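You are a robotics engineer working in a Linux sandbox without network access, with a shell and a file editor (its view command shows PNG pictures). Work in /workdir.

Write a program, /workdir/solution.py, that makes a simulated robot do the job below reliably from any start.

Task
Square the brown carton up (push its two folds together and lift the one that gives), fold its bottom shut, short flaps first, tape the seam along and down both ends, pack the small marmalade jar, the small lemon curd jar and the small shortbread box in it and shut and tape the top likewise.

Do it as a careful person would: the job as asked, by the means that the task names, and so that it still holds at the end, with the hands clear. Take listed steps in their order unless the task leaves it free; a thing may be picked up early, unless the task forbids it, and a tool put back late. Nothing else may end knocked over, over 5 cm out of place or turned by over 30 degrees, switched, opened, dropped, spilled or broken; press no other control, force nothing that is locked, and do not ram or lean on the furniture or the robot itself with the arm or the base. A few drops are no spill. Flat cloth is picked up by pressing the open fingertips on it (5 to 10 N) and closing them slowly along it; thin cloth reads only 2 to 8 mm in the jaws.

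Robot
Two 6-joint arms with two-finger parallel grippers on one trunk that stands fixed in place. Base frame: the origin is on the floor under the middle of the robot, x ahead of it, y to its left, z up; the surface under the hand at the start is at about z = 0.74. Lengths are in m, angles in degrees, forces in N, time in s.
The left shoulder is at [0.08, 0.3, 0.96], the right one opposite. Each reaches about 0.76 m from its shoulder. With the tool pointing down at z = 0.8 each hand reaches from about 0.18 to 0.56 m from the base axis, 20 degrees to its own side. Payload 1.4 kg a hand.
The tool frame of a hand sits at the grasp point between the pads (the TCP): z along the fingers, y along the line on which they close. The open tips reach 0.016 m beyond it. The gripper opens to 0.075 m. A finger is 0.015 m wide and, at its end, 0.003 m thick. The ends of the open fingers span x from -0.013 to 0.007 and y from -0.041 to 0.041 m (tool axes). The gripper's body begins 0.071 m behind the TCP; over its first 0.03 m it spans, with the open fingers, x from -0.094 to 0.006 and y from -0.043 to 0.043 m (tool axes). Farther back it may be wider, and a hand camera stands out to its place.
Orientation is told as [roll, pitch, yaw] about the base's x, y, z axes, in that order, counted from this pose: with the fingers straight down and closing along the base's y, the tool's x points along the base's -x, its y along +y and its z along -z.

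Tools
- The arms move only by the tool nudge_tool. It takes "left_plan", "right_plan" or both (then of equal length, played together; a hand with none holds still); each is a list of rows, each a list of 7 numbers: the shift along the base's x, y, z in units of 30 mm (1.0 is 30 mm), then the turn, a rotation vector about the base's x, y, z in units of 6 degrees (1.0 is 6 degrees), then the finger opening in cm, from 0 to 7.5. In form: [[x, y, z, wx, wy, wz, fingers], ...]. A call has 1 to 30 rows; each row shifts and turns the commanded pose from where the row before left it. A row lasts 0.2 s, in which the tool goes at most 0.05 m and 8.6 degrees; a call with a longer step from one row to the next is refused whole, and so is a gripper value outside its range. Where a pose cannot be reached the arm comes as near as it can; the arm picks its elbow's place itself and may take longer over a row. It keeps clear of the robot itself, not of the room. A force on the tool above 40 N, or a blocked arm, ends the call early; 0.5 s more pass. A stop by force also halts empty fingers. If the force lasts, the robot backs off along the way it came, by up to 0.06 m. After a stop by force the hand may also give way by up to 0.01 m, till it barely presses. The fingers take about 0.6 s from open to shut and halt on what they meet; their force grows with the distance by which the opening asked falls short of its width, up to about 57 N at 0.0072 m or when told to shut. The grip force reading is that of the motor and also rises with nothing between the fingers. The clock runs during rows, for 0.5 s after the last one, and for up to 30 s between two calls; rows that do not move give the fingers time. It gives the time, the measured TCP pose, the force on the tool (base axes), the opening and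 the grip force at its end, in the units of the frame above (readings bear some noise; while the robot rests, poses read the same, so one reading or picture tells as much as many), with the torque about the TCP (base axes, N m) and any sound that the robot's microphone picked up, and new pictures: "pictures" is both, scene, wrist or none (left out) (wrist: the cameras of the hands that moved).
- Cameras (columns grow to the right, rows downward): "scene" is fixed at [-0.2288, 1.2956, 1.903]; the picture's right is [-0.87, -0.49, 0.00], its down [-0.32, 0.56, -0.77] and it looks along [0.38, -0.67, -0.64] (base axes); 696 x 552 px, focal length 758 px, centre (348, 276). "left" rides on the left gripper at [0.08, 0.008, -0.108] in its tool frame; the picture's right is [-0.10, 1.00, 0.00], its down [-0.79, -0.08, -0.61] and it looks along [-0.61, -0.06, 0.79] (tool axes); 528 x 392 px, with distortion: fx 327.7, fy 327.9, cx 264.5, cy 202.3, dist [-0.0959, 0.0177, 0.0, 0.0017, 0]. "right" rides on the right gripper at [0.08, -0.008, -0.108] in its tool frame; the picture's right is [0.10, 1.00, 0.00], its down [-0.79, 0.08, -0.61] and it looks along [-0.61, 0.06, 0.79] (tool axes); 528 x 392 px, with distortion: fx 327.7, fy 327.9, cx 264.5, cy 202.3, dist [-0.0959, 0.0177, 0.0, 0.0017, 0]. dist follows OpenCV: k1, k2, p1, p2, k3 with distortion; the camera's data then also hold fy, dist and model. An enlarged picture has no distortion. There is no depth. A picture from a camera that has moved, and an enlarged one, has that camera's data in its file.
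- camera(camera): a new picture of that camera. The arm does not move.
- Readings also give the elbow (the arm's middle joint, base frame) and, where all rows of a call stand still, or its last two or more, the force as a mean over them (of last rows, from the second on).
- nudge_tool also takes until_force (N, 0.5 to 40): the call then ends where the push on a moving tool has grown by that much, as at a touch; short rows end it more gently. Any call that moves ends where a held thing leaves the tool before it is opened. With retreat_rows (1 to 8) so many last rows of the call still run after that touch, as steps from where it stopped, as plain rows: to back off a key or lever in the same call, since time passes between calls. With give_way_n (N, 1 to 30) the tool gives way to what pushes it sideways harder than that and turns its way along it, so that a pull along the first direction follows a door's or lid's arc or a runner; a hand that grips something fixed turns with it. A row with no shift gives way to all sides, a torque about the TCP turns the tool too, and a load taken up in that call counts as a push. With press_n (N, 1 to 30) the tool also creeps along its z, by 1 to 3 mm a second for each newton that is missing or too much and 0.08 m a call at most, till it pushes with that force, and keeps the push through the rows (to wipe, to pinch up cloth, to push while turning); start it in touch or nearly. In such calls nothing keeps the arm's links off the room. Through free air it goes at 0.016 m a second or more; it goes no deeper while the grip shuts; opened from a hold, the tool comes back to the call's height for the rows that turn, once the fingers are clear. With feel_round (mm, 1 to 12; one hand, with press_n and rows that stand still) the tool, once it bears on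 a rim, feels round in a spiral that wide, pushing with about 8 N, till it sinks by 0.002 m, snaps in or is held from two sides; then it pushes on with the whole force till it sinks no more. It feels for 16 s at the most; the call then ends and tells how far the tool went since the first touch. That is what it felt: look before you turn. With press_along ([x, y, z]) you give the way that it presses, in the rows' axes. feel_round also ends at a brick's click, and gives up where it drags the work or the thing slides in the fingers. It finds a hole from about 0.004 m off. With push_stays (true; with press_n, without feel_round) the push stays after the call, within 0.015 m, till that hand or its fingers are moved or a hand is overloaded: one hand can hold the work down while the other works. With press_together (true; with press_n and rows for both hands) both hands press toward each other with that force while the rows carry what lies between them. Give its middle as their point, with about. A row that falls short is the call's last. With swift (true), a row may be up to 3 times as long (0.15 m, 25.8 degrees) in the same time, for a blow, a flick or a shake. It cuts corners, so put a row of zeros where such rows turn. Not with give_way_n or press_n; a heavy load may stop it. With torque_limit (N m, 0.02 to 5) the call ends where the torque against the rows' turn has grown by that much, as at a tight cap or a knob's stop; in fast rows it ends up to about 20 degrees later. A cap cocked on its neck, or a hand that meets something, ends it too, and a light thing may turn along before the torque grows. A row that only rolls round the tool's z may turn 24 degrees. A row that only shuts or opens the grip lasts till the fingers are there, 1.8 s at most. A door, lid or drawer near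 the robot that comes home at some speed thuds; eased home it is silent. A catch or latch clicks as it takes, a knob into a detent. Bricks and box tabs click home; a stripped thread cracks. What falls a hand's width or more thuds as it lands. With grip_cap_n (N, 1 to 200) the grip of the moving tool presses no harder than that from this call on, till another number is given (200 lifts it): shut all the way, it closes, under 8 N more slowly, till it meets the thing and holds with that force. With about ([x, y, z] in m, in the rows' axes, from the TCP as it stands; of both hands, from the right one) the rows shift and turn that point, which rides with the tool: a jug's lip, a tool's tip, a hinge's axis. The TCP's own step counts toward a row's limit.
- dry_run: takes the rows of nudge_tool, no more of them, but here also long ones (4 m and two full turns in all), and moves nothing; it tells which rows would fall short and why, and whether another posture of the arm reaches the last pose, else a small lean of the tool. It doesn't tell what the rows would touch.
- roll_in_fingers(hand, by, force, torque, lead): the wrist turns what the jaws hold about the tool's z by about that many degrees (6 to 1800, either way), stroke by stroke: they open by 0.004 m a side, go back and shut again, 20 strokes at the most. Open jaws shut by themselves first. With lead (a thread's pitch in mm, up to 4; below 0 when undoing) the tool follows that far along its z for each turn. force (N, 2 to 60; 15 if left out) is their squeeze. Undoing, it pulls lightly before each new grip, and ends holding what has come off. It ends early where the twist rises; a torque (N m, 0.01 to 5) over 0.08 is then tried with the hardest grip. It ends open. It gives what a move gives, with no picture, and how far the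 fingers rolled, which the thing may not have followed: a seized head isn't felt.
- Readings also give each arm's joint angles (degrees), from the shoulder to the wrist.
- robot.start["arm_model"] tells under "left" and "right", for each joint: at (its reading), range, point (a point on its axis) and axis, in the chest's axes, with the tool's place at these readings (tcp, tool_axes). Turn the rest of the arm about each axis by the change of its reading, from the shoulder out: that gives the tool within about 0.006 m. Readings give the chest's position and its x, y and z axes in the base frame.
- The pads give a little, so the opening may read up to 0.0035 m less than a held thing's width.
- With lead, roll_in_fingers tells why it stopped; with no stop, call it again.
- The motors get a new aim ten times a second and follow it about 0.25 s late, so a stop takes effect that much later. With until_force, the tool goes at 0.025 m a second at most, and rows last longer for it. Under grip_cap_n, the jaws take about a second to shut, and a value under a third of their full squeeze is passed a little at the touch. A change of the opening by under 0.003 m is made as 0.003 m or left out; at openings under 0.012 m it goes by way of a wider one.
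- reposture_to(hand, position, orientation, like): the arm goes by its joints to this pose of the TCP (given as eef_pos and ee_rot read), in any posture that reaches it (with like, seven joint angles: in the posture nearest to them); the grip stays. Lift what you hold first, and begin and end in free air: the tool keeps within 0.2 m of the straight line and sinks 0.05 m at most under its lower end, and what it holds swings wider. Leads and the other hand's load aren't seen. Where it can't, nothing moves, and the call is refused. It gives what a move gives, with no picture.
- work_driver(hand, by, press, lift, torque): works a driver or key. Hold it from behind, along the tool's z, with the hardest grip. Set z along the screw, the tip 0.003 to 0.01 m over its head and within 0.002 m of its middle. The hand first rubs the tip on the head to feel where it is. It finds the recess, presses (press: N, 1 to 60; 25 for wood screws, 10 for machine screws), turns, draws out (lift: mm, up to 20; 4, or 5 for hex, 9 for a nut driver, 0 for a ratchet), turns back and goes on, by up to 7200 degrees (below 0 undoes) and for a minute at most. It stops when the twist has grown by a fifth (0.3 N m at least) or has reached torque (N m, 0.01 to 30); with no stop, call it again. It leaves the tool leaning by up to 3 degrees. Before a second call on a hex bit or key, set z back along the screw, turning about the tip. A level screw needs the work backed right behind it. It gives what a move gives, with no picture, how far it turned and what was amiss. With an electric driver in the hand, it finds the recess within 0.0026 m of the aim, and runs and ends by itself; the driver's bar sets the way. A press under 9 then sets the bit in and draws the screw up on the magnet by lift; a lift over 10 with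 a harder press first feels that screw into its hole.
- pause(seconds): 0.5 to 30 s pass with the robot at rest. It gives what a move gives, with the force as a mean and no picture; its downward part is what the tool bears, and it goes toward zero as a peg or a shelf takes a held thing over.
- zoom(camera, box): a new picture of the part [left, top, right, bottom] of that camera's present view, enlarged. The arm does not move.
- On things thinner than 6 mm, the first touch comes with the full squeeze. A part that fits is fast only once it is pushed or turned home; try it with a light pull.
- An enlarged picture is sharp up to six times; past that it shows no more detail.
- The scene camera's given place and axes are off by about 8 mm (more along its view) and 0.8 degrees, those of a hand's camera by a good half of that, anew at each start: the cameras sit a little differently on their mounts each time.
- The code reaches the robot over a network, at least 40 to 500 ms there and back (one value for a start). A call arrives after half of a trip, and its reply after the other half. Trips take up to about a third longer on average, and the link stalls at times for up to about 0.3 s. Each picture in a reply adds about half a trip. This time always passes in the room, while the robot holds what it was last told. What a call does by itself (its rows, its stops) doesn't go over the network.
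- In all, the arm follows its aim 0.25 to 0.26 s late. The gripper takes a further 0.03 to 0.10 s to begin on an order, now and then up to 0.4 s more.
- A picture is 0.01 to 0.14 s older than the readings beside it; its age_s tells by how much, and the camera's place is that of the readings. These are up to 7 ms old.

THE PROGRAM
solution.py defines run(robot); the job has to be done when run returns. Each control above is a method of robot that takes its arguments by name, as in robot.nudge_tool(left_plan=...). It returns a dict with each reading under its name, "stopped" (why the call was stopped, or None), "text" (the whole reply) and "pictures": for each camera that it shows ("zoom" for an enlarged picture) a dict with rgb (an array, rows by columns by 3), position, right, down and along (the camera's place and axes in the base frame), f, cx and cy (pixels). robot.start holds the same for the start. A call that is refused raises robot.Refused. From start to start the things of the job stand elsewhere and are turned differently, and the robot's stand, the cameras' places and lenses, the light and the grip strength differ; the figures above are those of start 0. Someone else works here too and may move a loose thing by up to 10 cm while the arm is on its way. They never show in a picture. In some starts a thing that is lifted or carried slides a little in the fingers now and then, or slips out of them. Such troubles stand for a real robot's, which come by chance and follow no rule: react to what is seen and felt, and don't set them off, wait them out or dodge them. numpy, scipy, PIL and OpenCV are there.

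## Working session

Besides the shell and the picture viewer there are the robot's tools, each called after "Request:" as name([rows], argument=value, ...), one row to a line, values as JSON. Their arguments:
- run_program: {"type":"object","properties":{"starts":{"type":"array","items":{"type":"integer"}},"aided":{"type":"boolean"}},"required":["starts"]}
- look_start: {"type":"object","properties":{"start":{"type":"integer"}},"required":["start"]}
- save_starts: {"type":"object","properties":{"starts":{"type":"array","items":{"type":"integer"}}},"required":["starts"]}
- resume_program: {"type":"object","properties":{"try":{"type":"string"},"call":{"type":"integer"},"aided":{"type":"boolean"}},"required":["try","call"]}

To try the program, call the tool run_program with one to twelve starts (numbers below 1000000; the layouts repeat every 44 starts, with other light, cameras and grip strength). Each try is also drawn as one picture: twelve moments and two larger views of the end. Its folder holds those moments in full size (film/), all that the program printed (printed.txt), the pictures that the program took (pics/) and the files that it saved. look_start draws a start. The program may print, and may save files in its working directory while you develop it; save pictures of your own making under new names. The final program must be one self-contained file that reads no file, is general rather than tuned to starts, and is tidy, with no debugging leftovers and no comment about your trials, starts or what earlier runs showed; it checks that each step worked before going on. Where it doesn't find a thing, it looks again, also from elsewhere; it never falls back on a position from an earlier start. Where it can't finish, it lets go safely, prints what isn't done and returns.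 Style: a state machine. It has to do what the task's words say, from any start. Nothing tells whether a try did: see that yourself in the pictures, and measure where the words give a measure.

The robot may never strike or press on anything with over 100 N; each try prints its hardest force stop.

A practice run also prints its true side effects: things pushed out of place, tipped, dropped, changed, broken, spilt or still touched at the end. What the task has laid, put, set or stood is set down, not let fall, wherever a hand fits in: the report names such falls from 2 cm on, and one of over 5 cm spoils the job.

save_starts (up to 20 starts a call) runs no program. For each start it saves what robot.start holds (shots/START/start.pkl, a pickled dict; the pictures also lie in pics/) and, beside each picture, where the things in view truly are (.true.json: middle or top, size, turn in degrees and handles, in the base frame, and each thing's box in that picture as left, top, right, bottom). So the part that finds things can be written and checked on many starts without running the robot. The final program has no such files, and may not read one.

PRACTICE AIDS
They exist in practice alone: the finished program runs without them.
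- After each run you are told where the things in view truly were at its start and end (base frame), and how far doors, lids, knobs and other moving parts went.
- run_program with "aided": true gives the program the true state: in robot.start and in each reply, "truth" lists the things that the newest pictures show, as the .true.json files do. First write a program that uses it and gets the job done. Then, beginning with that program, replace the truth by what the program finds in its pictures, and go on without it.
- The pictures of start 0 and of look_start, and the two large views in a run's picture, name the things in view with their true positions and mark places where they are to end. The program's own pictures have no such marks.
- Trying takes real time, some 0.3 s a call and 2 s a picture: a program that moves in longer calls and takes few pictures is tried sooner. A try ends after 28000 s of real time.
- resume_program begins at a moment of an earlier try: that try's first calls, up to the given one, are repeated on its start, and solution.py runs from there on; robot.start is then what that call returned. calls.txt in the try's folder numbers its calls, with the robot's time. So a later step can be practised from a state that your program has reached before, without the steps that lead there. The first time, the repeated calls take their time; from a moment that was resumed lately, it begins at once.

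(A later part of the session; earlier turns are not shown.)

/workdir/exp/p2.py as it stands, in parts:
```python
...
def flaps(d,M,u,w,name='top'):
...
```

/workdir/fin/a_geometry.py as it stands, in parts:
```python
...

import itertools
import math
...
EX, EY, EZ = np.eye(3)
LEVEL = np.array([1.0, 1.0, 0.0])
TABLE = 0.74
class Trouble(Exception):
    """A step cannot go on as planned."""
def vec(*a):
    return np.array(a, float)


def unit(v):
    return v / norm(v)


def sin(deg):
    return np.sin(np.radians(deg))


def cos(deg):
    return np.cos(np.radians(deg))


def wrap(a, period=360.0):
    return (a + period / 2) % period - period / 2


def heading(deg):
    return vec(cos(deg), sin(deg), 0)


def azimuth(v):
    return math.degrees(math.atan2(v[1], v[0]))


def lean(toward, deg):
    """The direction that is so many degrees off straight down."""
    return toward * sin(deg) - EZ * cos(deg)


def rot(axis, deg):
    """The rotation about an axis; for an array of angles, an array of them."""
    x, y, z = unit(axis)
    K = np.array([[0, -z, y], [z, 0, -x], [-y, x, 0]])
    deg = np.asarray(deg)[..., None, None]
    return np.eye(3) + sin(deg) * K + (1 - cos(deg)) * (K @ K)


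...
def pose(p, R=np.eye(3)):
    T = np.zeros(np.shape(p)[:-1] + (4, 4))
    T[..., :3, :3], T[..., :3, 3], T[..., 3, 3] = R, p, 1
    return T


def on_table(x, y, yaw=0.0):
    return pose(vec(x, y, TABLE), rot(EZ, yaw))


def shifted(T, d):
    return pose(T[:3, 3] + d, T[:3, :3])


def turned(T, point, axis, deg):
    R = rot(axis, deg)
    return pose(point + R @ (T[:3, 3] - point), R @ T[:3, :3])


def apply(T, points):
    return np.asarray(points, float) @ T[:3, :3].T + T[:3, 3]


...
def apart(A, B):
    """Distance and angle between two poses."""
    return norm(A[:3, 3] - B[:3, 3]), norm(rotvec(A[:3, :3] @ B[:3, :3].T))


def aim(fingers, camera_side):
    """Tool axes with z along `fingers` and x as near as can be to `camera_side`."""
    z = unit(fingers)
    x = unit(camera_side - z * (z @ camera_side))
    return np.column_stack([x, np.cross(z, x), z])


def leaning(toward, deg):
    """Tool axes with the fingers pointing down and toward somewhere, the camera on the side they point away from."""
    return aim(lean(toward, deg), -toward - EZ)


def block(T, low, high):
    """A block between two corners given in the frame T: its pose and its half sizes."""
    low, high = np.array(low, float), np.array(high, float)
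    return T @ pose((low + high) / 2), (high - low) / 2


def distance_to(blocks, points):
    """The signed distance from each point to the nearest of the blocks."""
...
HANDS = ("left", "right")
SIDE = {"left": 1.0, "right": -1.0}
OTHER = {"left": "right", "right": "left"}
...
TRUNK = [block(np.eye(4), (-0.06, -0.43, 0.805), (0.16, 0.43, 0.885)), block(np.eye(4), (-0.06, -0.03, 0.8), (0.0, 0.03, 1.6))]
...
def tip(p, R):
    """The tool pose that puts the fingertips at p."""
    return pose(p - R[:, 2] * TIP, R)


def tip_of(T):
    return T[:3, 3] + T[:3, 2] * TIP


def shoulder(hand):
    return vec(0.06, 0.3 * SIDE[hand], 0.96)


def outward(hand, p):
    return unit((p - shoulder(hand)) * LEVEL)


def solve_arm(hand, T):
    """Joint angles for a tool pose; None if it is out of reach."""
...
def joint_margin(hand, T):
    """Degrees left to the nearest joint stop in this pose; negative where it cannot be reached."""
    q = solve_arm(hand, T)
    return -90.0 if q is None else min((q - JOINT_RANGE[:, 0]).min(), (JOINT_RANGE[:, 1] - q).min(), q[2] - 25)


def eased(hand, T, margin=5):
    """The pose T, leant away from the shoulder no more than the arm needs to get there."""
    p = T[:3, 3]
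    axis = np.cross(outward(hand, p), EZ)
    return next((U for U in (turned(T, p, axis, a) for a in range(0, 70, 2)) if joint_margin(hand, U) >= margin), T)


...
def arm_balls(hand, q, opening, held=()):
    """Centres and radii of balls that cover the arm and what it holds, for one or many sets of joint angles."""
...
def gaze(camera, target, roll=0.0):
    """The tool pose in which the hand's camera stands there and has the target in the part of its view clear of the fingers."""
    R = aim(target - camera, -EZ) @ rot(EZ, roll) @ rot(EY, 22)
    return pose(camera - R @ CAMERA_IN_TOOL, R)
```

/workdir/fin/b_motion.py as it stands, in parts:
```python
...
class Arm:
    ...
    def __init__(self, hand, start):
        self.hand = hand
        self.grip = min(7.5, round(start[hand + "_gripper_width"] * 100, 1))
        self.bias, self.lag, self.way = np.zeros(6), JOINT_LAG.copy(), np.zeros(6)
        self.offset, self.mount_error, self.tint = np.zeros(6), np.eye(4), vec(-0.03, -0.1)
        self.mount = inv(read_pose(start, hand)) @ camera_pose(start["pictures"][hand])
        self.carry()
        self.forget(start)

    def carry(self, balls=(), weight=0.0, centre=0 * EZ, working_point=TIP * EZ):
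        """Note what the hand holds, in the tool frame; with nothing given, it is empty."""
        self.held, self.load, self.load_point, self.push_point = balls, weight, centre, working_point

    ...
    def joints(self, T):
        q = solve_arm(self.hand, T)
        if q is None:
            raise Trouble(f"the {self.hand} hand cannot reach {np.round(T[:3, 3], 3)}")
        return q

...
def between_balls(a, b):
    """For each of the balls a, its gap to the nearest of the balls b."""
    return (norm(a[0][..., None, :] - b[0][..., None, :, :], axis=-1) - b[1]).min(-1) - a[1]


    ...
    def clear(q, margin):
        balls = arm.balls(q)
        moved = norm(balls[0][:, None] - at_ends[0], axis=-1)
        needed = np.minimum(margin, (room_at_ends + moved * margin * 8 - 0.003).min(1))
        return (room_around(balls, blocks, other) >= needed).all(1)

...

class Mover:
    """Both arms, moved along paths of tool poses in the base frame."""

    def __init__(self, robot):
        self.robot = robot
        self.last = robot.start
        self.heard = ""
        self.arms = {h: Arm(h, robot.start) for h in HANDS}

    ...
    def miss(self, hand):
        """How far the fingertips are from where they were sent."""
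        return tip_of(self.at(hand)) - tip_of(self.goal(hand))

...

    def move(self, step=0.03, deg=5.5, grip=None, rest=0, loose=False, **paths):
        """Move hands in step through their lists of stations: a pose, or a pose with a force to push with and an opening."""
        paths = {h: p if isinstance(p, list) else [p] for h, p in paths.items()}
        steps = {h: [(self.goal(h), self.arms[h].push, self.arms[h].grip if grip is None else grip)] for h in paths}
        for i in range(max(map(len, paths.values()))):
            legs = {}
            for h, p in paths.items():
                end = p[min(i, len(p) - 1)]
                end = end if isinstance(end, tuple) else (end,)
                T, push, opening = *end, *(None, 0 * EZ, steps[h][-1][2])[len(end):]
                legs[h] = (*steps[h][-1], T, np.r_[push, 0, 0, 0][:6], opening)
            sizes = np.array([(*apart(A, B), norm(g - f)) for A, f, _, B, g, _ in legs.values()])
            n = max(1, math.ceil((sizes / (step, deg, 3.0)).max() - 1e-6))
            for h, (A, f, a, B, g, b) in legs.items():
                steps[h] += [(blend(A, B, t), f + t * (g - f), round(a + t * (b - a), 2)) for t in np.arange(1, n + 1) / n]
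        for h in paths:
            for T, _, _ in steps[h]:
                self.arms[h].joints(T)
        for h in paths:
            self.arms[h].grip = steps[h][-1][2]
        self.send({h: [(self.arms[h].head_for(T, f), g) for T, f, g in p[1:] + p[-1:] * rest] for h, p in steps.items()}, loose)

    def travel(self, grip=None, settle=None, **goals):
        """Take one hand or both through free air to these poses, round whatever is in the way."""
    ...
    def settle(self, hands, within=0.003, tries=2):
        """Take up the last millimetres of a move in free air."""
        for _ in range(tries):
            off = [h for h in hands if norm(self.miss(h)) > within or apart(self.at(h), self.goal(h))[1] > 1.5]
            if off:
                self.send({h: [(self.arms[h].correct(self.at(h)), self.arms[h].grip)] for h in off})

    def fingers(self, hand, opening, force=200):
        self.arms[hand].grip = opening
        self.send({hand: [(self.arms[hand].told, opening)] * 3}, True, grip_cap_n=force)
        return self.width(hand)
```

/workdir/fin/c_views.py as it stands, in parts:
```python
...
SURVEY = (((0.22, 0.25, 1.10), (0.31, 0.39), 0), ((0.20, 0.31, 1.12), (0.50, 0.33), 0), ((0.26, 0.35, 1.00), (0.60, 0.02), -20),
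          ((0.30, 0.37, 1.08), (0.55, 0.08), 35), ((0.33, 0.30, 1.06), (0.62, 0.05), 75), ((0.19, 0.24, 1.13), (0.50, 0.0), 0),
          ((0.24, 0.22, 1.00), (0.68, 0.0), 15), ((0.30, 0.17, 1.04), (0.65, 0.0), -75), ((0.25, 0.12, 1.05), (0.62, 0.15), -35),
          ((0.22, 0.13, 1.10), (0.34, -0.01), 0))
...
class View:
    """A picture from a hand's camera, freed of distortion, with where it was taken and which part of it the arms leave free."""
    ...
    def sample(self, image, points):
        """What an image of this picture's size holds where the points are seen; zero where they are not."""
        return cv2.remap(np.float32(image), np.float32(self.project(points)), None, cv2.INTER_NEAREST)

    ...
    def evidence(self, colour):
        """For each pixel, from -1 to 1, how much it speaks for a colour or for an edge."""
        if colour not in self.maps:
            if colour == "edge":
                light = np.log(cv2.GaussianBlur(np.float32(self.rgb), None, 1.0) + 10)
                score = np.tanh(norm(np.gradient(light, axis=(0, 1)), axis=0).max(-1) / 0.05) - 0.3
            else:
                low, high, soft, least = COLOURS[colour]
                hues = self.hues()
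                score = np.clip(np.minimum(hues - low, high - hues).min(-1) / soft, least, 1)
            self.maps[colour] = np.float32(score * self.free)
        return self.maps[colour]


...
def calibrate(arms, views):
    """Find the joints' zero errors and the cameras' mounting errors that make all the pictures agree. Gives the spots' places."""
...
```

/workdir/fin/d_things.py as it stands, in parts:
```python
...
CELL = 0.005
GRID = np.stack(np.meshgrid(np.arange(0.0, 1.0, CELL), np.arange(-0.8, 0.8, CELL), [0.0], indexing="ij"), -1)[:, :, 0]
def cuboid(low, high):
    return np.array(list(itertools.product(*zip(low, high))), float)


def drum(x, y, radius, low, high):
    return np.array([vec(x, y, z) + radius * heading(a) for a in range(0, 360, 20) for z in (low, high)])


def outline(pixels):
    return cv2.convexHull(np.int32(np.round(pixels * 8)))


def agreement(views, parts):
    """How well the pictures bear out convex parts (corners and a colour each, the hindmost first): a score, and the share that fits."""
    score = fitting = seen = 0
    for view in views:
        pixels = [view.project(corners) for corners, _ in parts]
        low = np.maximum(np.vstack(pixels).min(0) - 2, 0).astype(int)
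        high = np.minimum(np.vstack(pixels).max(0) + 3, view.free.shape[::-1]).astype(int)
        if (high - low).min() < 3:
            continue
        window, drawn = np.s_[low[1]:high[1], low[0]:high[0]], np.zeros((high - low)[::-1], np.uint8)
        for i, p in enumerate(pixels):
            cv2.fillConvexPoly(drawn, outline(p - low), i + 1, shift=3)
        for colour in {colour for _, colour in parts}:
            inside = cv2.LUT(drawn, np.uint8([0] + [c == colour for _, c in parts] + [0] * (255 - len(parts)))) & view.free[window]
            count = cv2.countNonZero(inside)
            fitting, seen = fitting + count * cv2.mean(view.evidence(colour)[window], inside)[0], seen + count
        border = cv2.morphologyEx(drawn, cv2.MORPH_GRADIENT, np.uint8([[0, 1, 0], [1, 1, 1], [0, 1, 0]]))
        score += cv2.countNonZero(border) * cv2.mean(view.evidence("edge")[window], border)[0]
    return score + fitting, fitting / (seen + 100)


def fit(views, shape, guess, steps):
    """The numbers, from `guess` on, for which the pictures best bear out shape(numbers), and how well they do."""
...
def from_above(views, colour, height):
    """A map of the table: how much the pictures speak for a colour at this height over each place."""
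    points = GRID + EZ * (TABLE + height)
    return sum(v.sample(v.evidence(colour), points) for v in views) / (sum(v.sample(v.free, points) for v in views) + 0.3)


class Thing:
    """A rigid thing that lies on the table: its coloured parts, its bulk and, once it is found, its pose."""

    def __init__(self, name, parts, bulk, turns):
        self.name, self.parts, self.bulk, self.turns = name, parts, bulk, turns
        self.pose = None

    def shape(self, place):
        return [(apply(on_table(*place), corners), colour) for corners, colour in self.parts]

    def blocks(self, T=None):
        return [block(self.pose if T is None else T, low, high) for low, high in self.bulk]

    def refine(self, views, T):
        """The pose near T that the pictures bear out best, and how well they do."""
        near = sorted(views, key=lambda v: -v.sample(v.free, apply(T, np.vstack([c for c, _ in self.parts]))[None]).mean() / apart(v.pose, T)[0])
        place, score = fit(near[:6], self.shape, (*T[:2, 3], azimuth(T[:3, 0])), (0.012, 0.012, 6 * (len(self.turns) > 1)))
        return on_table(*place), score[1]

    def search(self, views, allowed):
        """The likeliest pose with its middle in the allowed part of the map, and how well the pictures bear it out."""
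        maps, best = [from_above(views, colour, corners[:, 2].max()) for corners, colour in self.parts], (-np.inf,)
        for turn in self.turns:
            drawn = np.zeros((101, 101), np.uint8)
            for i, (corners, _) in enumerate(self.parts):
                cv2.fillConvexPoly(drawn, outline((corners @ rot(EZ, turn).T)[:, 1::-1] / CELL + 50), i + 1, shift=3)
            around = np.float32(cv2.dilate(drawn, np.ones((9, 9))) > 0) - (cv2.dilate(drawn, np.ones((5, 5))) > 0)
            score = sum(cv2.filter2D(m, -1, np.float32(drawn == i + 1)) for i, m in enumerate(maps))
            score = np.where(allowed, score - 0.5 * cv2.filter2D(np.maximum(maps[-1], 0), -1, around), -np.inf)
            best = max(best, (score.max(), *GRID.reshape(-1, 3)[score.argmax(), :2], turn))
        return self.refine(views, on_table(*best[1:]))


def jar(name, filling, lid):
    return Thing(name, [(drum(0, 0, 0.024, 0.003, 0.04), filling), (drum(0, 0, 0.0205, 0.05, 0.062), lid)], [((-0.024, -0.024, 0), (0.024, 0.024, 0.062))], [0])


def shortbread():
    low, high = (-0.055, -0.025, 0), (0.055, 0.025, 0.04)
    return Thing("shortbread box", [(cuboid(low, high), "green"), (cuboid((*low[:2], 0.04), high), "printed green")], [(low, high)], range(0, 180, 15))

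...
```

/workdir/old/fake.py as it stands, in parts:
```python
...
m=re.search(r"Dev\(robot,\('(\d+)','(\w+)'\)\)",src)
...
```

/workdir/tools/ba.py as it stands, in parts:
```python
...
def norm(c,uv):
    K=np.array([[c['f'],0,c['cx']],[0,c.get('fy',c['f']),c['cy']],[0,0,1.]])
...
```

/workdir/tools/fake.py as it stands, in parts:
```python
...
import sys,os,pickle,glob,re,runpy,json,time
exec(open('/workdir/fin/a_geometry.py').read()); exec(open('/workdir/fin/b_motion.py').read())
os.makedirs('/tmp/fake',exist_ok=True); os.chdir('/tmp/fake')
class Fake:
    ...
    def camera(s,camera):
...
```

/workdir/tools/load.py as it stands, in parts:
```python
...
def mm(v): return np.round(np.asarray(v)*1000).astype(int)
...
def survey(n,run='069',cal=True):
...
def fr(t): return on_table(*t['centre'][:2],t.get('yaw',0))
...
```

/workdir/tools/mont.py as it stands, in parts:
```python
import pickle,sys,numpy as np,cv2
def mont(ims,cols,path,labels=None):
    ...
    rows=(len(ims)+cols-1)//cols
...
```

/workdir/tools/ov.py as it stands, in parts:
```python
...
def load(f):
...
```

```bash
cd /workdir
cat > tools/layouts.py <<'E'
exec(open('/workdir/tools/load.py').read())
def layout(n):
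    tr={t['name']:t for f in glob.glob(f'/workdir/shots/{n}/pics/*.true.json') for t in json.load(open(f))['things']}
    for f in glob.glob(f'/workdir/runs/069_start{n}/survey.pkl'): tr={**pickle.load(open(f,'rb'))['truth'],**tr}
    return tr
if __name__=='__main__':
  for n in range(44):
    tr=layout(n); g=lambda k:(np.round(np.array(tr[k]['centre'][:2])*100).astype(int).tolist(),int(tr[k].get('yaw',0))) if k in tr else None
    L=tr.get('carton leaflet'); F=fr(L)@pose(vec(0,-.1,0)) if L else None
    print(n,'leaf foot',(np.round(F[:2,3]*100).astype(int).tolist(),int(L['yaw']+90)) if L else None,'C',g('brown carton'),'gun',g('red tape gun'),'sb',g('small shortbread box'),'jars',*[g(k) and g(k)[0] for k in ('small marmalade jar','small lemon curd jar')])
E
python3 tools/layouts.py | tr -d ' ' | sed 's/leaffoot/ L/;s/C(/ C(/;s/gun/ G/;s/sb/ S/;s/jars/ J/'; cat tools/lay.py | head -12
```

```text
0 L([63,16],2) C([39,17],-84) G([46,-30],12) S([25,-12],3) J[46,47][31,44]
1 L([67,2],-1) C([40,-1],-84) G([44,-44],3) S([43,-31],155) J[41,29][57,19]
2 L([58,20],-5) C([30,12],-80) G([41,-32],9) S([49,-15],170) J[46,41][31,41]
3 L([63,9],1) C([43,20],-119) G([45,-29],5) S([29,-14],32) J[47,40][27,47]
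4 L([68,7],-2) C([43,15],-120) G([42,-36],10) S([34,-20],159) J[59,25][45,41]
5 L([70,2],-8) C([41,3],-108) G([58,-45],1) S([54,-32],8) J[41,29][61,21]
6 L([62,10],0) C([40,18],-76) G([37,-35],-14) S([45,-17],-5) J[26,32][54,28]
7 L([68,16],-15) C([49,10],-99) G([56,-41],13) S([45,-22],152) J[42,27][43,37]
8 L([66,4],2) C([38,7],-78) G([44,-36],6) S([44,-23],-9) J[58,8][44,24]
9 L([67,-5],-17) C([44,5],-73) G([50,-44],9) S([44,-26],-123) J[47,24][67,22]
10 L([71,-4],4) C([44,8],-89) G([56,-41],3) S([52,-24],161) J[54,33][64,-4]
11 L([68,3],2) C([39,12],-54) G([40,-36],6) S([41,-20],2) J[34,34][45,31]
12 LNone C([39,18],-102) GNone S([44,-20],0) J[42,42][70,32]
13 LNone C([38,4],-83) GNone S([62,-11],-59) J[60,29][47,21]
14 L([51,9],-17) C([28,6],-118) G([43,-39],9) S([47,-23],-174) J[26,29][38,28]
15 L([59,14],-5) C([42,14],-92) G([36,-36],15) S([46,-17],-167) J[28,38][32,30]
16 LNone C([41,9],-77) G([40,-33],6) S([47,-18],16) J[51,27][32,32]
17 LNone C([42,7],-95) G([53,-29],3) S([57,-13],68) J[40,38][52,44]
18 LNone C([46,3],-100) GNone S([41,-31],3) J[55,35][58,22]
19 LNone C([39,15],-102) GNone S([26,-13],28) J[23,24][42,38]
20 LNone C([33,8],14) GNone S([42,-14],-28) J[59,36][43,26]
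21 LNone C([47,17],-95) G([47,-27],8) S([46,-14],178) J[31,39][42,38]
22 L([47,0],-5) C([26,-4],-74) G([29,-53],7) S([39,-36],-140) J[36,29][23,15]
23 L([61,-18],-9) C([38,5],-101) GNone S([33,-36],-12) J[39,21][57,24]
24 LNone C([38,8],-116) GNone S([45,-20],3) J[38,33][54,26]
25 LNone C([41,-3],-90) GNone S([36,-33],-170) J[59,6][49,15]
26 LNone C([40,13],-82) G([53,-35],0) S([53,-20],28) J[55,28][43,30]
27 L([59,2],1) C([35,0],-74) G([43,-47],6) S([52,-33],16) J[39,20][49,21]
28 L([50,-1],-5) C([34,5],-88) GNone S([36,-28],1) J[28,22][64,26]
29 LNone C([41,-9],-14) G([54,-51],13) S([44,-33],15) J[46,12][59,21]
30 L([61,7],0) C([45,10],-86) G([35,-43],4) S([37,-21],-45) J[29,27][36,27]
31 LNone C([35,-5],-93) GNone S([36,-34],178) J[39,18][30,23]
32 LNone C([50,7],-95) GNone S([51,-22],-27) J[37,25][59,31]
33 LNone C([45,1],-108) GNone S([55,-31],-168) J[66,19][55,20]
34 L([54,6],-7) C([30,25],-78) G([36,-32],6) S([28,-6],86) J[45,39][27,43]
35 LNoneCNone G([42,-48],3) S([36,-22],-8) J[36,16][46,20]
36 L([47,3],-14) C([31,16],-113) G([34,-36],25) S([26,-16],9) J[31,33][40,31]
37 LNone C([47,2],-78) GNone S([39,-30],-21) J[38,32][43,21]
38 LNone C([45,23],-85) GNone S([44,-12],-19) J[43,45][63,34]
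39 LNone C([40,14],-80) GNone S([39,-17],167) J[56,28][57,38]
40 L([57,20],5) C([37,14],-84) G([39,-28],7) S([30,-16],-2) J[26,38][44,34]
41 LNone C([39,0],-119) GNone S([43,-30],21) J[38,17][41,31]
42 L([53,1],5)CNone G([30,-48],-4) S([26,-28],50) J[28,18][42,16]
43 L([54,1],-6) C([33,-4],-107) G([44,-52],-4) S([29,-34],-2) J[28,19][44,28]
import sys; sys.path.insert(0,'tools')
from cam import *
def tile(i,res=.004):
    c=load(f'shots/{i}/pics/000_scene'); im=rect(c,np.array([0,0,.74]),np.array([0,-1.,0]),np.array([1.,0,0]),(-.7,.7),(0.05,.85),res,0).copy()
    P=lambda x,y:(int((-y+.7)/res),int((.85-x)/res))
    for x in (.2,.3,.4,.5,.6): cv2.line(im,P(x,.7),P(x,.66),(255,255,0)); cv2.line(im,P(x,-.7),P(x,-.66),(255,255,0))
    r=cv2.boxPoints((P(.38,-.13),(.208/res,.148/res),-25)); cv2.polylines(im,[np.int32(r)],1,(0,255,255))
    cv2.putText(im,str(i),(4,16),0,.6,(255,0,255),2); return im
for k in range(2):
    T=[tile(i) for i in range(24*k,24*k+24)]
    cv2.imwrite(f'view/lay{k}.png',np.vstack([np.hstack(T[r*4:r*4+4]) for r in range(6)])[...,::-1])
```

View /workdir/view/lay1.png

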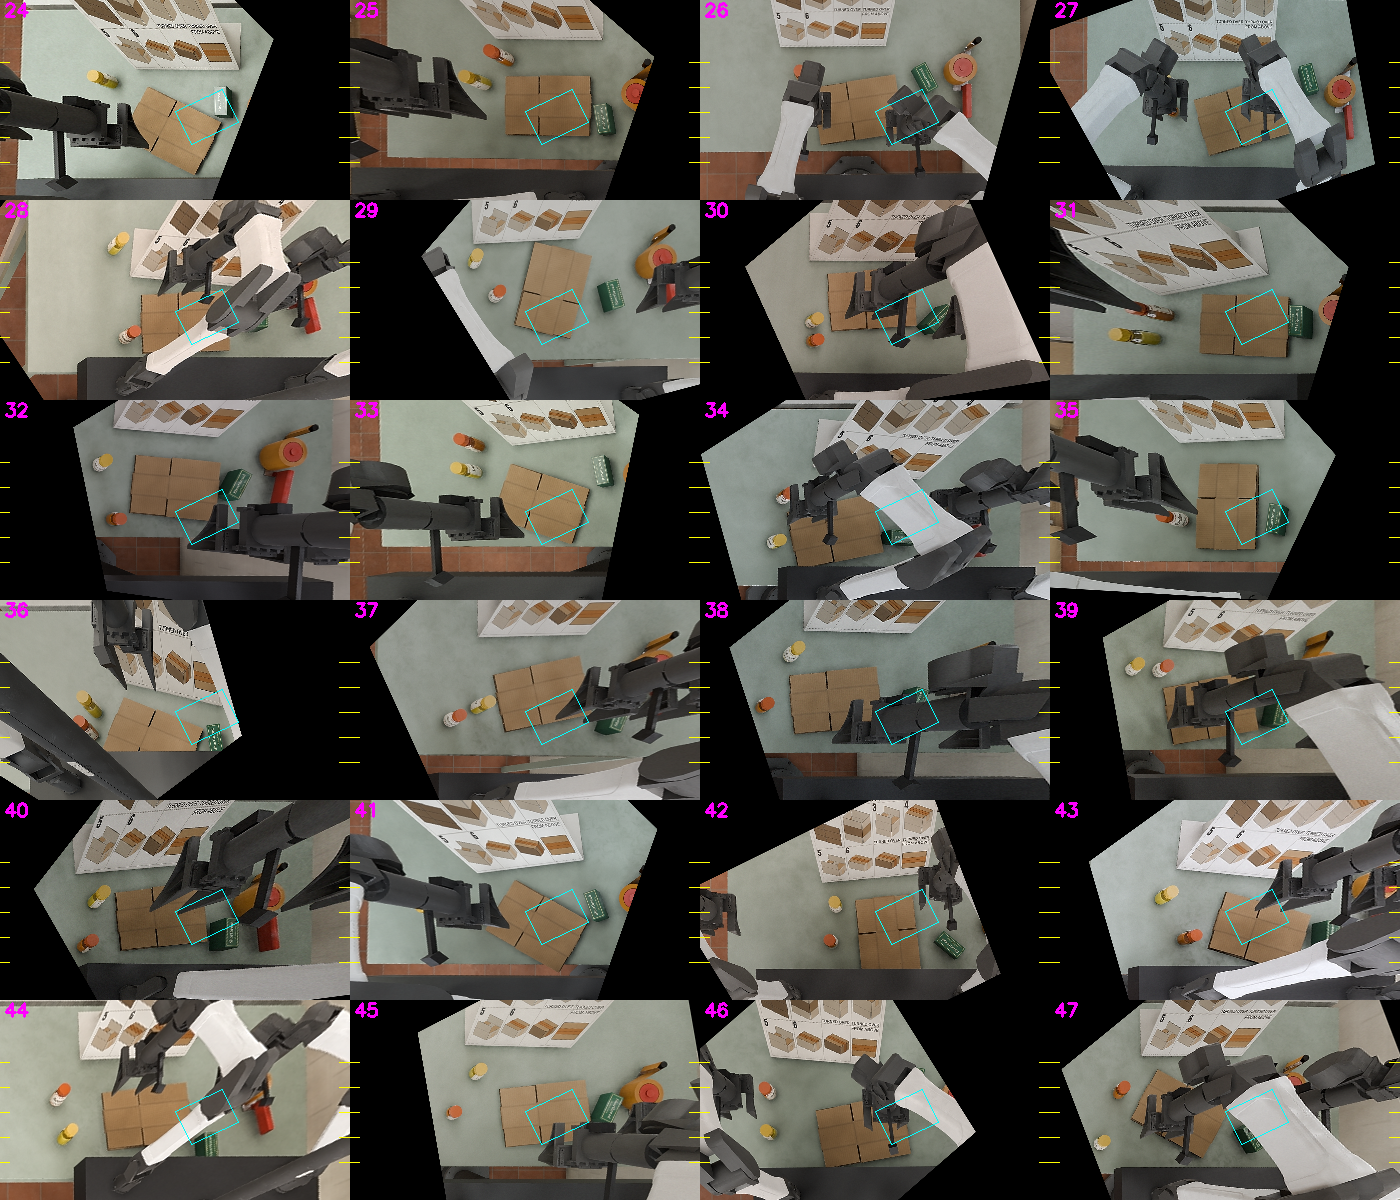

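```bash
cd /workdir && python3 - <<'E'
s=open('fin/d_things.py').read()
s=s.replace('''    """How well the pictures bear out convex parts (corners and a colour each, the hindmost first): a score, and the share that fits."""
    score = fitting = seen = 0
    for view in views:
''','''    """How well the pictures bear out convex parts (corners and a colour each): a score, and the share of them that fits."""
    score = fitting = seen = 0
    middles = np.array([corners.mean(0) for corners, _ in parts])
    for view in views:
''')
s=s.replace('''        for i, p in enumerate(pixels):
            cv2.fillConvexPoly(drawn, outline(p - low), i + 1, shift=3)''','''        for i in np.argsort(-norm(middles - view.pose[:3, 3], axis=1)).tolist():
            cv2.fillConvexPoly(drawn, outline(pixels[i] - low), i + 1, shift=3)''')
a=s.index('class Thing')
s=s[:a]+'''class Thing:
    """A rigid thing: its coloured parts, its bulk, the turn after which it looks the same and, once it is found, its pose."""

    def __init__(self, name, parts, bulk, period, least_share, hand=None, width=0.0, weight=0.0):
        self.name, self.parts, self.bulk, self.period, self.least_share = name, parts, bulk, period, least_share
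        self.hand, self.width, self.weight = hand, width, weight
        self.pose, self.balls = None, []
        for low, high in np.array(bulk, float):
            counts = np.ceil((high - low) / 0.04)
            cell = (high - low) / counts
            self.balls += [(*(low + (index + vec(0.5, 0.5, 0.5)) * cell), 0.36 * norm(cell)) for index in np.ndindex(*counts.astype(int))]
        self.balls = np.array(self.balls)

    def blocks(self, T=None):
        return [block(self.pose if T is None else T, low, high) for low, high in self.bulk]

    def refine(self, views, T):
        """The pose near T that the pictures bear out best, and the share of the thing that fits there."""
        def moved(change):
            return shifted(T, vec(*change[:2], 0)) @ pose(0 * EZ, rot(EZ, change[2]))

        corners = apply(T, np.vstack([corners for corners, _ in self.parts]))[None]
        best = sorted(views, key=lambda v: -v.sample(v.free, corners).mean() / apart(v.pose, T)[0])[:6]
        steps = (0.012, 0.012, 6 if self.period > 90 else 0)
        change, score = fit(best, lambda c: [(apply(moved(c), corners), colour) for corners, colour in self.parts], (0, 0, 0), steps)
        return moved(change), score[1]

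    def search(self, views, allowed):
        """The likeliest pose with its middle in the allowed part of the map, and the share of the thing that fits there."""
        maps, best = [from_above(views, colour, corners[:, 2].max()) for corners, colour in self.parts], (-np.inf,)
        for turn in range(0, self.period, 6 if self.period > 90 else 90):
            drawn = np.zeros((111, 111), np.uint8)
            for i, (corners, _) in enumerate(self.parts):
                cv2.fillConvexPoly(drawn, outline((corners @ rot(EZ, turn).T)[:, 1::-1] / CELL + 55), i + 1, shift=3)
            around = np.float32(cv2.dilate(drawn, np.ones((9, 9))) > 0) - (cv2.dilate(drawn, np.ones((5, 5))) > 0)
            score = sum(cv2.filter2D(m, -1, np.float32(drawn == i + 1)) for i, m in enumerate(maps))
            score = np.where(allowed, score - 0.5 * cv2.filter2D(np.maximum(maps[-1], 0), -1, around), -np.inf)
            best = max(best, (score.max(), *GRID.reshape(-1, 3)[score.argmax(), :2], turn))
        return self.refine(views, on_table(*best[1:]))


def jar(name, filling, lid):
    parts = [(drum(0, 0, 0.024, 0.003, 0.04), filling), (drum(0, 0, 0.0205, 0.05, 0.062), lid)]
    return Thing(name, parts, [((-0.024, -0.024, 0), (0.024, 0.024, 0.062))], 30, 0.22, "left", 0.041, 1.2)


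def shortbread():
    low, high = (-0.055, -0.025, 0), (0.055, 0.025, 0.04)
    parts = [(cuboid(low, high), "green"), (cuboid((*low[:2], 0.04), high), "printed green")]
    return Thing("shortbread box", parts, [(low, high)], 180, 0.15, "right", 0.049, 1.0)


def tape_gun():
    """Its x runs from the handle to the roller."""
    parts = [(cuboid((-0.1535, -0.028, 0.013), (-0.025, -0.004, 0.045)), "red"), (drum(0.0365, 0.0095, 0.053, 0.005, 0.053), "amber"),
             (drum(0.0365, 0.0095, 0.036, 0.053, 0.055), "red")]
    bulk = [((-0.154, -0.03, 0.01), (-0.02, -0.002, 0.047)), ((-0.017, -0.045, 0), (0.09, 0.063, 0.058)), ((0.09, -0.063, 0), (0.154, -0.01, 0.058))]
    return Thing("tape gun", parts, bulk, 360, 0.45, "right", 0.022, 4.5)


def flat_carton():
    """Its x runs from the fold under the short wall to the fold under the long one."""
    low, high = (-0.172, -0.1165, 0), (0.172, 0.1165, 0.011)
    return Thing("carton", [(cuboid(low, high), "card")], [(low, high)], 180, 0.6)


def leaflet():
    """It is known by the line where its foot meets the table; its x points the way it leans."""
    parts = [(cuboid((-0.025, -0.23, 0), (0, 0.23, 0)), "table"), (cuboid((0, -0.21, 0), (0.025, 0.21, 0)), "no table")]
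    parts += [(cuboid((0, 0.212 * s, 0), (0.012, 0.23 * s, 0)), "table") for s in (1, -1)]
    return Thing("leaflet", parts, [((0.6 * z, -0.215, z), (0.2, 0.215, z + 0.03)) for z in np.arange(0, 0.27, 0.03)], 360, 0.3)
'''
open('fin/d_things.py','w').write(s)
s=open('fin/c_views.py').read()
s=s.replace('''            else:
                low, high, soft''','''            elif colour == "no table":
                score = -self.evidence("table")
            else:
                low, high, soft''')
open('fin/c_views.py','w').write(s)
s=open('fin/b_motion.py').read()
s=s.replace('''    def move(self, step''','''    def move(self, step''')
s=s.replace('''class Mover:''','''def placed(frame, path):
    """A station or a list of stations, given in a frame, in the base frame."""
    if isinstance(path, list):
        return [placed(frame, station) for station in path]
    if isinstance(path, tuple):
        return frame @ path[0], (np.reshape(path[1], (-1, 3)) @ frame[:3, :3].T).ravel(), *path[2:]
    return frame @ path


class Mover:''')
open('fin/b_motion.py','w').write(s)
E
cat > fin/e_box.py <<'E'


# ---------------------------------------------------------------- the squared carton

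LONG, SHORT, FLAP = 0.102, 0.072, 0.071
TALL, LOW = 0.162, 0.0945
INWARD = {"left": EX, "right": -EX, "front": EY, "back": -EY}


class Box:
    """The squared carton. Its frame has x along the seam, z out of the end being worked on, and its origin between that end's hinges.

    It is TALL while it stands on its unfolded top flaps and LOW once its bottom is shut. Lying, it has its back wall uppermost.
    """

    def __init__(self, place, depth, lying, skew=0.0):
        self.place, self.depth, self.lying, self.skew = vec(*place), depth, lying, skew
        self.flaps = dict.fromkeys(INWARD, 0.0)
        self.taped = {"left": False, "right": False}

    def numbers(self):
        return vec(*self.place, self.skew, *self.flaps.values())

    def take(self, numbers):
        self.place, self.skew, self.flaps = numbers[:3], numbers[3], dict(zip(INWARD, numbers[4:]))

    def swap_ends(self):
        """Count the left end as the right one, and the front as the back."""
        self.take(self.numbers()[[0, 1, 2, 3, 5, 4, 7, 6]] + 180 * np.eye(8)[2])
        self.taped = dict(zip(("right", "left"), (self.taped["left"], self.taped["right"])))

    def frame(self, place=None, skew=None):
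        ground, skew = on_table(*(self.place if place is None else place)), self.skew if skew is None else skew
        return ground @ (pose(EZ * (0.002 + SHORT * cos(skew)), rot(EX, 90)) if self.lying else pose(EZ * self.depth))

    def back_frame(self):
        """The frame that it would have if it were pushed square with its back wall held."""
        return self.frame() @ pose(SHORT * vec(sin(self.skew), cos(self.skew) - 1, 0))

    def middle(self):
        return apply(self.frame(), EZ * (0.03 - self.depth / 2))

    def shape(self, numbers):
        """The outer faces of each wall and its flap."""
        T, length, width = self.frame(numbers[:3], numbers[3]), EX * (LONG + 0.002), heading(90 - numbers[3]) * (SHORT + 0.002)
        faces = []
        for middle, half, sunk, angle in zip((-length, length, -width, width), (-width, width, length, -length), (0.004, 0.004, 0, 0), numbers[4:]):
            hinge = np.array([middle - half, middle + half]) - EZ * sunk
            flap = FLAP * (unit(vec(-half[1], half[0], 0)) * sin(angle) + EZ * cos(angle))
            faces += [np.vstack([hinge, hinge - EZ * (self.depth - sunk)]), np.vstack([hinge, hinge + flap])]
        return [(apply(T, face), "card") for face in faces]

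    def blocks(self):
        half = vec(LONG + 0.002 + SHORT * abs(sin(self.skew)), SHORT + 0.002, 0)
        blocks = [block(self.frame(), -half - EZ * self.depth, half)]
        for (a, b, c, _), _ in self.shape(self.numbers())[1::2]:
            blocks.append(block(pose(a, aim(c - a, b - a)), (0, -0.003, 0), (norm(b - a), 0.003, FLAP)))
        return blocks

    def match(self, views):
        """Bring its place, skew and flaps into line with the pictures. Gives the score and the share that fits."""
        numbers, _ = fit(views, self.shape, self.numbers(), (0.025, 0.025, 10, 0, 0, 0, 0, 0))
        if not self.lying:
            for i, expected in zip(range(4, 8), self.flaps.values()):
                trials = [np.where(np.arange(8) == i, angle, numbers) for angle in (expected, *range(-20, 101, 8))]
                numbers = max(trials, key=lambda trial: agreement(views, self.shape(trial))[0] - 1.5 * abs(trial[i] - expected))
        numbers, score = fit(views, self.shape, numbers, (0.008, 0.008, 4, 5, 6, 6, 6, 6))
        self.take(numbers)
        return score


# ---------------------------------------------------------------- how the hands meet the carton, in its frame


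def pushing(side, angle):
    """The direction in which a flap, folded by this angle, is pushed further."""
    return INWARD[side] * cos(angle) - EZ * sin(angle)


def on_flap(side, along, radius, angle, gap):
    """A point on a folded flap: so far along its hinge, so far from it, and so far off its outer face."""
    hinge = -INWARD[side] * vec(LONG, SHORT, 0) - EZ * 0.004 * abs(INWARD[side][0])
    return hinge + along + radius * pushing(side, angle - 90) - gap * pushing(side, angle)


def pinching(along, radius, slant, angle):
    """The pinch on the back flap, folded by this angle, for the hand on whose side the place `along` lies."""
    return pose(on_flap("back", EX * along, radius, angle, 0), rot(EX, angle) @ leaning(-np.sign(along) * EX, slant))


def on_short_flap(hand, angle, force=0.0, gap=0.0):
    """Shut fingertips on the short flap on this hand's side. The left ones push near the back wall, which the right hand holds."""
    s, early = SIDE[hand], np.interp(angle, (55, 105), (1, 0))
    along = EY * (0.005 * early + (0.045 if hand == "left" else -0.005))
    R = rot(EX, 5 + 5 * early) @ leaning(s * heading(s * (12 + 8 * early)), np.interp(angle, (0, 90, 138), (52, 46, 31)))
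    return tip(on_flap(hand, along, 0.058, angle, 0.006 + gap), R), force * pushing(hand, angle)


def creasing(angle, force=0.0, aside=0 * EZ):
    """One fingertip on the left flap and the other outside the left wall, so that the flap can be squeezed right round."""
    p = on_flap("left", -0.04 * EY, np.interp(angle, (110, 150), (0.048, 0.044)), angle, 0.003)
    opening = p[0] + LONG + np.interp(angle, (100, 135, 165), (0.014, 0.008, 0.002))
    return tip(p - EX * opening / 2 + aside, leaning(EY, 3)), -EZ * force, round(opening * 100, 2)


def on_front_flap(angle, force=0.0, gap=0.0):
    return tip(on_flap("front", 0.01 * EX, 0.055, angle, 0.006 + gap), leaning(heading(150), 50)), force * pushing("front", angle)


def across_seam(angle, roll=0.0, slant=52.0, gap=0.0):
    """One fingertip on the back flap; with that flap down, the other lies on the front flap."""
    R = rot(EX, roll) @ leaning(EX, slant)
    return tip(on_flap("back", -0.062 * EX, 0.05, angle, 0.0035 + gap) - R[:, 1] * 0.0245, R)


def round_corner(hand, bearing, diagonal, height, gap):
    """Open fingertips on both sides of an upright corner, about the carton's foot, with the left hand at this bearing."""
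    s = SIDE[hand]
    own, mirror = 90 + s * (bearing - 90), vec(1, s, 1)
    swing = np.interp(own, (43, 65, 90, 137), (30, 12, 0, -20))
    p = heading(own + s * diagonal) * 0.1277 + heading(own) * gap - heading(own - swing) * 0.03
    return tip(p * mirror + EZ * height, leaning(-heading(own + swing) * mirror, 41))


def on_end_corner(hand, angle, gap=0.0, back=0.0):
    """Open fingertips on both sides of a front corner of the tall carton, about its foot, when it has rolled away by this angle."""
    inward = SIDE[hand] * EX
    p = inward * (0.0204 - LONG - 0.002 - gap) + EY * (0.014 - SHORT - back) + EZ * 0.035
    T = tip(p, leaning(0.68 * EY + 0.733 * inward, np.interp(angle, (0, 90), (50, 100))))
    return shifted(turned(T, 0 * EZ, EX, -angle), EZ * (0.082 * cos(angle) + 0.074 * sin(angle) + 0.005 * sin(2 * angle)))


ROLLER = vec(0.1415, -0.0505, 0.029)
CARRYING_GRIP = pose(vec(-0.08, -0.016, 0.029), leaning(EX, 0))
TAPING_GRIP = pose(vec(-0.045, -0.016, 0.029), leaning(-EX, 0))


def taping(run, height, slant, ahead=0.0, down=0.0):
    """The gun's roller `run` past the seam's middle on its way to the left end, so high over the top, and the forces that it pushes with."""
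    x = lean(EX, slant)
    R = np.column_stack([x, np.cross(-EY, x), -EY])
    return pose(vec(-run, 0, 0.002 + height) - R @ ROLLER, R) @ TAPING_GRIP, -EX * ahead - EZ * down


def item_grip(thing, pitch):
    return pose(EZ * (0.054 if thing.period < 90 else 0.036), leaning(-EX, pitch))


def packing_way(thing, packed_jars):
    """The poses of a thing, about the carton's foot, from above it to its place inside. The left third stays free for the left flap."""
    if thing.period > 90:
        stations = ((0.025, 0, 0.186, 0), (0.025, 0, 0.12, 0), (0.025, 0.005, 0.03, 0), (0.035, 0.034, 0.013, 10))
        return [pose(vec(*p), rot(EX, roll)) for *p, roll in stations]
    end = (0.066, 0.012)[packed_jars]
    way_in = min(0, end - 0.035)
    stations = ((way_in, -0.015, 0.186, 0), (way_in, -0.015, 0.11, 0), (way_in, -0.04, 0.085, 0), (way_in, -0.04, 0.022, 0),
                (end, -0.04, 0.02, -12), (end, -0.04, 0.013, -12))
    return [pose(vec(*p), rot(EY, roll) @ rot(EZ, -90)) for *p, roll in stations]
E
cat > fin/f_bench.py <<'E'


# ---------------------------------------------------------------- the bench: what is where, looking, taking and setting down


class Bench(Mover):
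    """The arms together with what is known of the table and the things on it."""

    def __init__(self, robot):
        super().__init__(robot)
        self.flat, self.leaflet, self.gun = flat_carton(), leaflet(), tape_gun()
        self.items = [shortbread(), jar("lemon curd jar", "curd", "yellow"), jar("marmalade jar", "marmalade", "orange")]
        self.edges, self.box, self.packed = None, None, []
        self.holding = dict.fromkeys(HANDS)

    def loose_things(self):
        things = [self.leaflet, self.gun, *self.items] + [self.flat] * (self.box is None)
        return [t for t in things if t.pose is not None and t not in self.packed and t not in self.holding.values()]

    def obstacles(self, without=None):
        """The things on the table, and room for a wall beyond each of its sides."""
        blocks = [b for t in self.loose_things() + [self.box] if t not in (None, without) for b in t.blocks()]
        if self.edges:
            _, right, left = self.edges
            blocks += [block(np.eye(4), (0.1, y - 0.2, 0), (1.2, y + 0.2, 2)) for y in (right - 0.23, left + 0.23)]
        return blocks

    def on_top(self, points, margin):
        near, right, left = self.edges
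        return (points[..., 0] > near + margin) & (points[..., 1] > right + margin) & (points[..., 1] < left - margin)

    def room(self, hand, T, blocks, opening=0.075, margin=4):
        """The least gap between the arm, with its tool at T, and the trunk or the blocks; -1 where it cannot get there."""
        if joint_margin(hand, T) < margin:
            return -1.0
        centres, radii = arm_balls(hand, solve_arm(hand, T), opening)
        return (distance_to(TRUNK + blocks, centres) - radii).min()

    # Looking

    def view(self, hand):
        return View(self.arms[hand], self.arms[OTHER[hand]], self.take(self.robot.camera(camera=hand))["pictures"][hand])

    def vantage(self, hand, target, rises):
        """A pose from which this hand's camera has a good view of the target."""
        blocks, other = self.obstacles(), self.arms[OTHER[hand]].balls()
        for distance, rise, turn in itertools.product((0.43, 0.39, 0.35, 0.3), rises, (0, -15, 15, -30, 30)):
            T = gaze(target - lean(rot(EZ, turn * SIDE[hand]) @ outward(hand, target), 90 - rise) * distance, target)
            if self.room(hand, T, blocks, margin=6) > 0.03 and between_balls(arm_balls(hand, solve_arm(hand, T), 0.075), other).min() > 0.03:
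                return T
        raise Trouble(f"the {hand} hand finds no place to look from")

    def look(self, target, hands=HANDS, rises=(45, 55, 65)):
        goals = {h: self.vantage(h, target, rises) for h in hands}
        goals = {h: T for h, T in goals.items() if apart(T, self.goal(h))[0] > 0.035 or self.arms[h].grip < 7.5}
        if goals:
            self.travel(grip=7.5, **goals)
        return [self.view(h) for h in hands]

    def survey_views(self, shift=0 * EZ):
        views = []
        for pair in zip(SURVEY, SURVEY[::-1]):
            mirrored = [(vec(1, SIDE[h], 1), *entry) for h, entry in zip(HANDS, pair)]
            goals = {h: gaze((camera + shift) * m, vec(*target, TABLE + 0.02) * m, roll * m[1]) for h, (m, camera, target, roll) in zip(HANDS, mirrored)}
            try:
                self.travel(grip=7.5, **goals)
            except Trouble:
                continue
            views += [self.view(h) for h in HANDS]
        return views

    def find_table(self, views):
        for arm in self.arms.values():
            middle = GRID[60:120, 80:240] + EZ * TABLE
            hues = np.vstack([v.sample(v.hues(), middle)[v.sample(v.free, middle) > 0] for v in views if v.arm is arm])
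            arm.tint = arm.tint + np.median(hues[np.abs(hues).max(1) < 0.15], 0)
        top = cv2.morphologyEx(np.uint8(from_above(views, "table", 0) > 0), cv2.MORPH_OPEN, np.ones((5, 5)))
        _, patches, sizes, _ = cv2.connectedComponentsWithStats(top)
        places = GRID[(sizes[patches, cv2.CC_STAT_AREA] > 2000) & (top > 0)]
        if len(places) < 6000:
            raise Trouble("the table is not seen")
        self.edges = (np.percentile(places[:, 0], 0.5), *np.percentile(places[:, 1], (0.3, 99.7)))

    def search(self, thing, views, within=9.0):
        """Look for a thing in these pictures, on the table and away from the others. Tells whether it is there."""
        allowed = self.on_top(GRID, 0.0) & (distance_to(self.obstacles(thing), GRID + EZ * (TABLE + 0.005)) > 0.012)
        if thing.pose is not None:
            allowed &= norm(GRID - thing.pose[:3, 3] * LEVEL, axis=-1) < within
        T, share = thing.search(views, allowed & (GRID[..., 0] < 0.8))
        if share > thing.least_share:
            thing.pose = T
        return share > thing.least_share

    def find(self, thing, views, hands):
        """Find a thing where it should be, else near there, else anywhere from other places."""
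        T, share = thing.refine(views, thing.pose)
        if share > thing.least_share + 0.1 and apart(T, thing.pose)[0] < 0.025:
            thing.pose = T
        elif not (self.search(thing, self.look(thing.pose[:3, 3], hands, (60, 70, 50)), 0.2) or self.search(thing, self.survey_views())):
            raise Trouble(f"the {thing.name} is not seen")

    def orient_flat(self, views):
        """Tell the flat carton's ends apart by the dark slits between the flaps of its upper layer."""
        def darkness(T):
            patch = apply(T, [[(x, y, 0.011) for x in np.arange(-0.045, -0.014, 0.001)] for y in np.r_[-0.11:-0.05:0.004, 0.054:0.114:0.004]])
            lines = np.vstack([v.sample(v.rgb[..., 0], patch)[v.sample(v.free, patch).min(1) > 0] for v in views] + [np.ones((1, 31))])
            return (1 - lines.min(1) / np.median(lines, 1)).mean()

        self.flat.pose = max((self.flat.pose @ pose(0 * EZ, rot(EZ, turn)) for turn in (0, 180)), key=darkness)

    def see_flat(self):
        views = self.look(self.flat.pose[:3, 3], rises=(55, 65, 45))
        self.find(self.flat, views, HANDS)
        self.orient_flat(views)

    def see_box(self, hands=HANDS):
        """Find the squared carton with these hands' cameras; where it is not as expected, try other places and postures."""
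        box = self.box
        expected = box.numbers()
        views = self.look(box.middle(), hands)
        score = box.match(views)
        if score[1] < 0.75 or norm(box.place[:2] - expected[:2]) > 0.04:
            views += self.look(box.middle(), hands, (62, 70, 55))
            found = []
            for box.lying, turn in itertools.product((box.lying, not box.lying), range(0, 360, 45)):
                numbers, score = fit(views, box.shape, expected + turn * np.eye(8)[2], (0.04, 0.04, 15, 0, 0, 0, 0, 0))
                found.append((score[0] * (1 - abs(wrap(numbers[2] - expected[2])) / 6000), box.lying, numbers))
            _, box.lying, numbers = max(found, key=lambda entry: entry[0])
            box.take(numbers)
            score = box.match(views)
        if score[1] < 0.6:
            box.take(expected)
            raise Trouble("the carton is not seen")
        return views

    # Taking and setting down

    def free_places(self, thing, blocks, gap, turns, cost):
        """Poses in which the thing lies on the table with this gap to the blocks, the cheapest first."""
        x, y, turn = (a.ravel() for a in np.meshgrid(np.arange(0.2, 0.7, 0.02), np.arange(-0.1, 0.64, 0.02) * SIDE[thing.hand], turns))
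        places = pose(np.column_stack([x, y, x * 0 + TABLE]), rot(EZ, turn))
        centres = thing.balls[:, :3] @ places[:, :3, :3].transpose(0, 2, 1) + places[:, None, :3, 3]
        fits = (self.on_top(centres, 0.03) & (centres[..., 0] > 0.21)).all(1)
        fits[fits] = (distance_to(blocks, centres[fits]) - thing.balls[:, 3]).min(1) > gap
        return sorted(places[fits], key=cost)

    def takes(self, thing, grips, rolls=(0,)):
        """The ways to take a thing: the turn of its pose that is meant, the grip that it ends in, and that grip as it is first made."""
        hand, blocks, ways = thing.hand, self.obstacles(thing), []
        for roll, grip, turn in itertools.product(rolls, grips, range(0, 360, thing.period)):
            first = turned(grip, grip[:3, 3], EX, roll)
            T = thing.pose @ pose(0 * EZ, rot(EZ, turn)) @ first
            room = min(self.room(hand, U, blocks) for U in (T, self.hover(hand, T)))
            if room > 0.002:
                ways.append((abs(roll) + abs(grip[0, 2]) * 40 + abs(solve_arm(hand, T)[5]) / 9 + max(0, 0.02 - room) * 2000, turn, grip, first))
        return [way[1:] for way in sorted(ways, key=lambda way: way[0])]

    def hover(self, hand, T, distance=0.09):
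        return eased(hand, shifted(T, unit(EZ - T[:3, 2]) * distance))

    def lift(self, thing, turn, grip, first):
        """Take a thing, after a last look at it from just above, and lift it off the table."""
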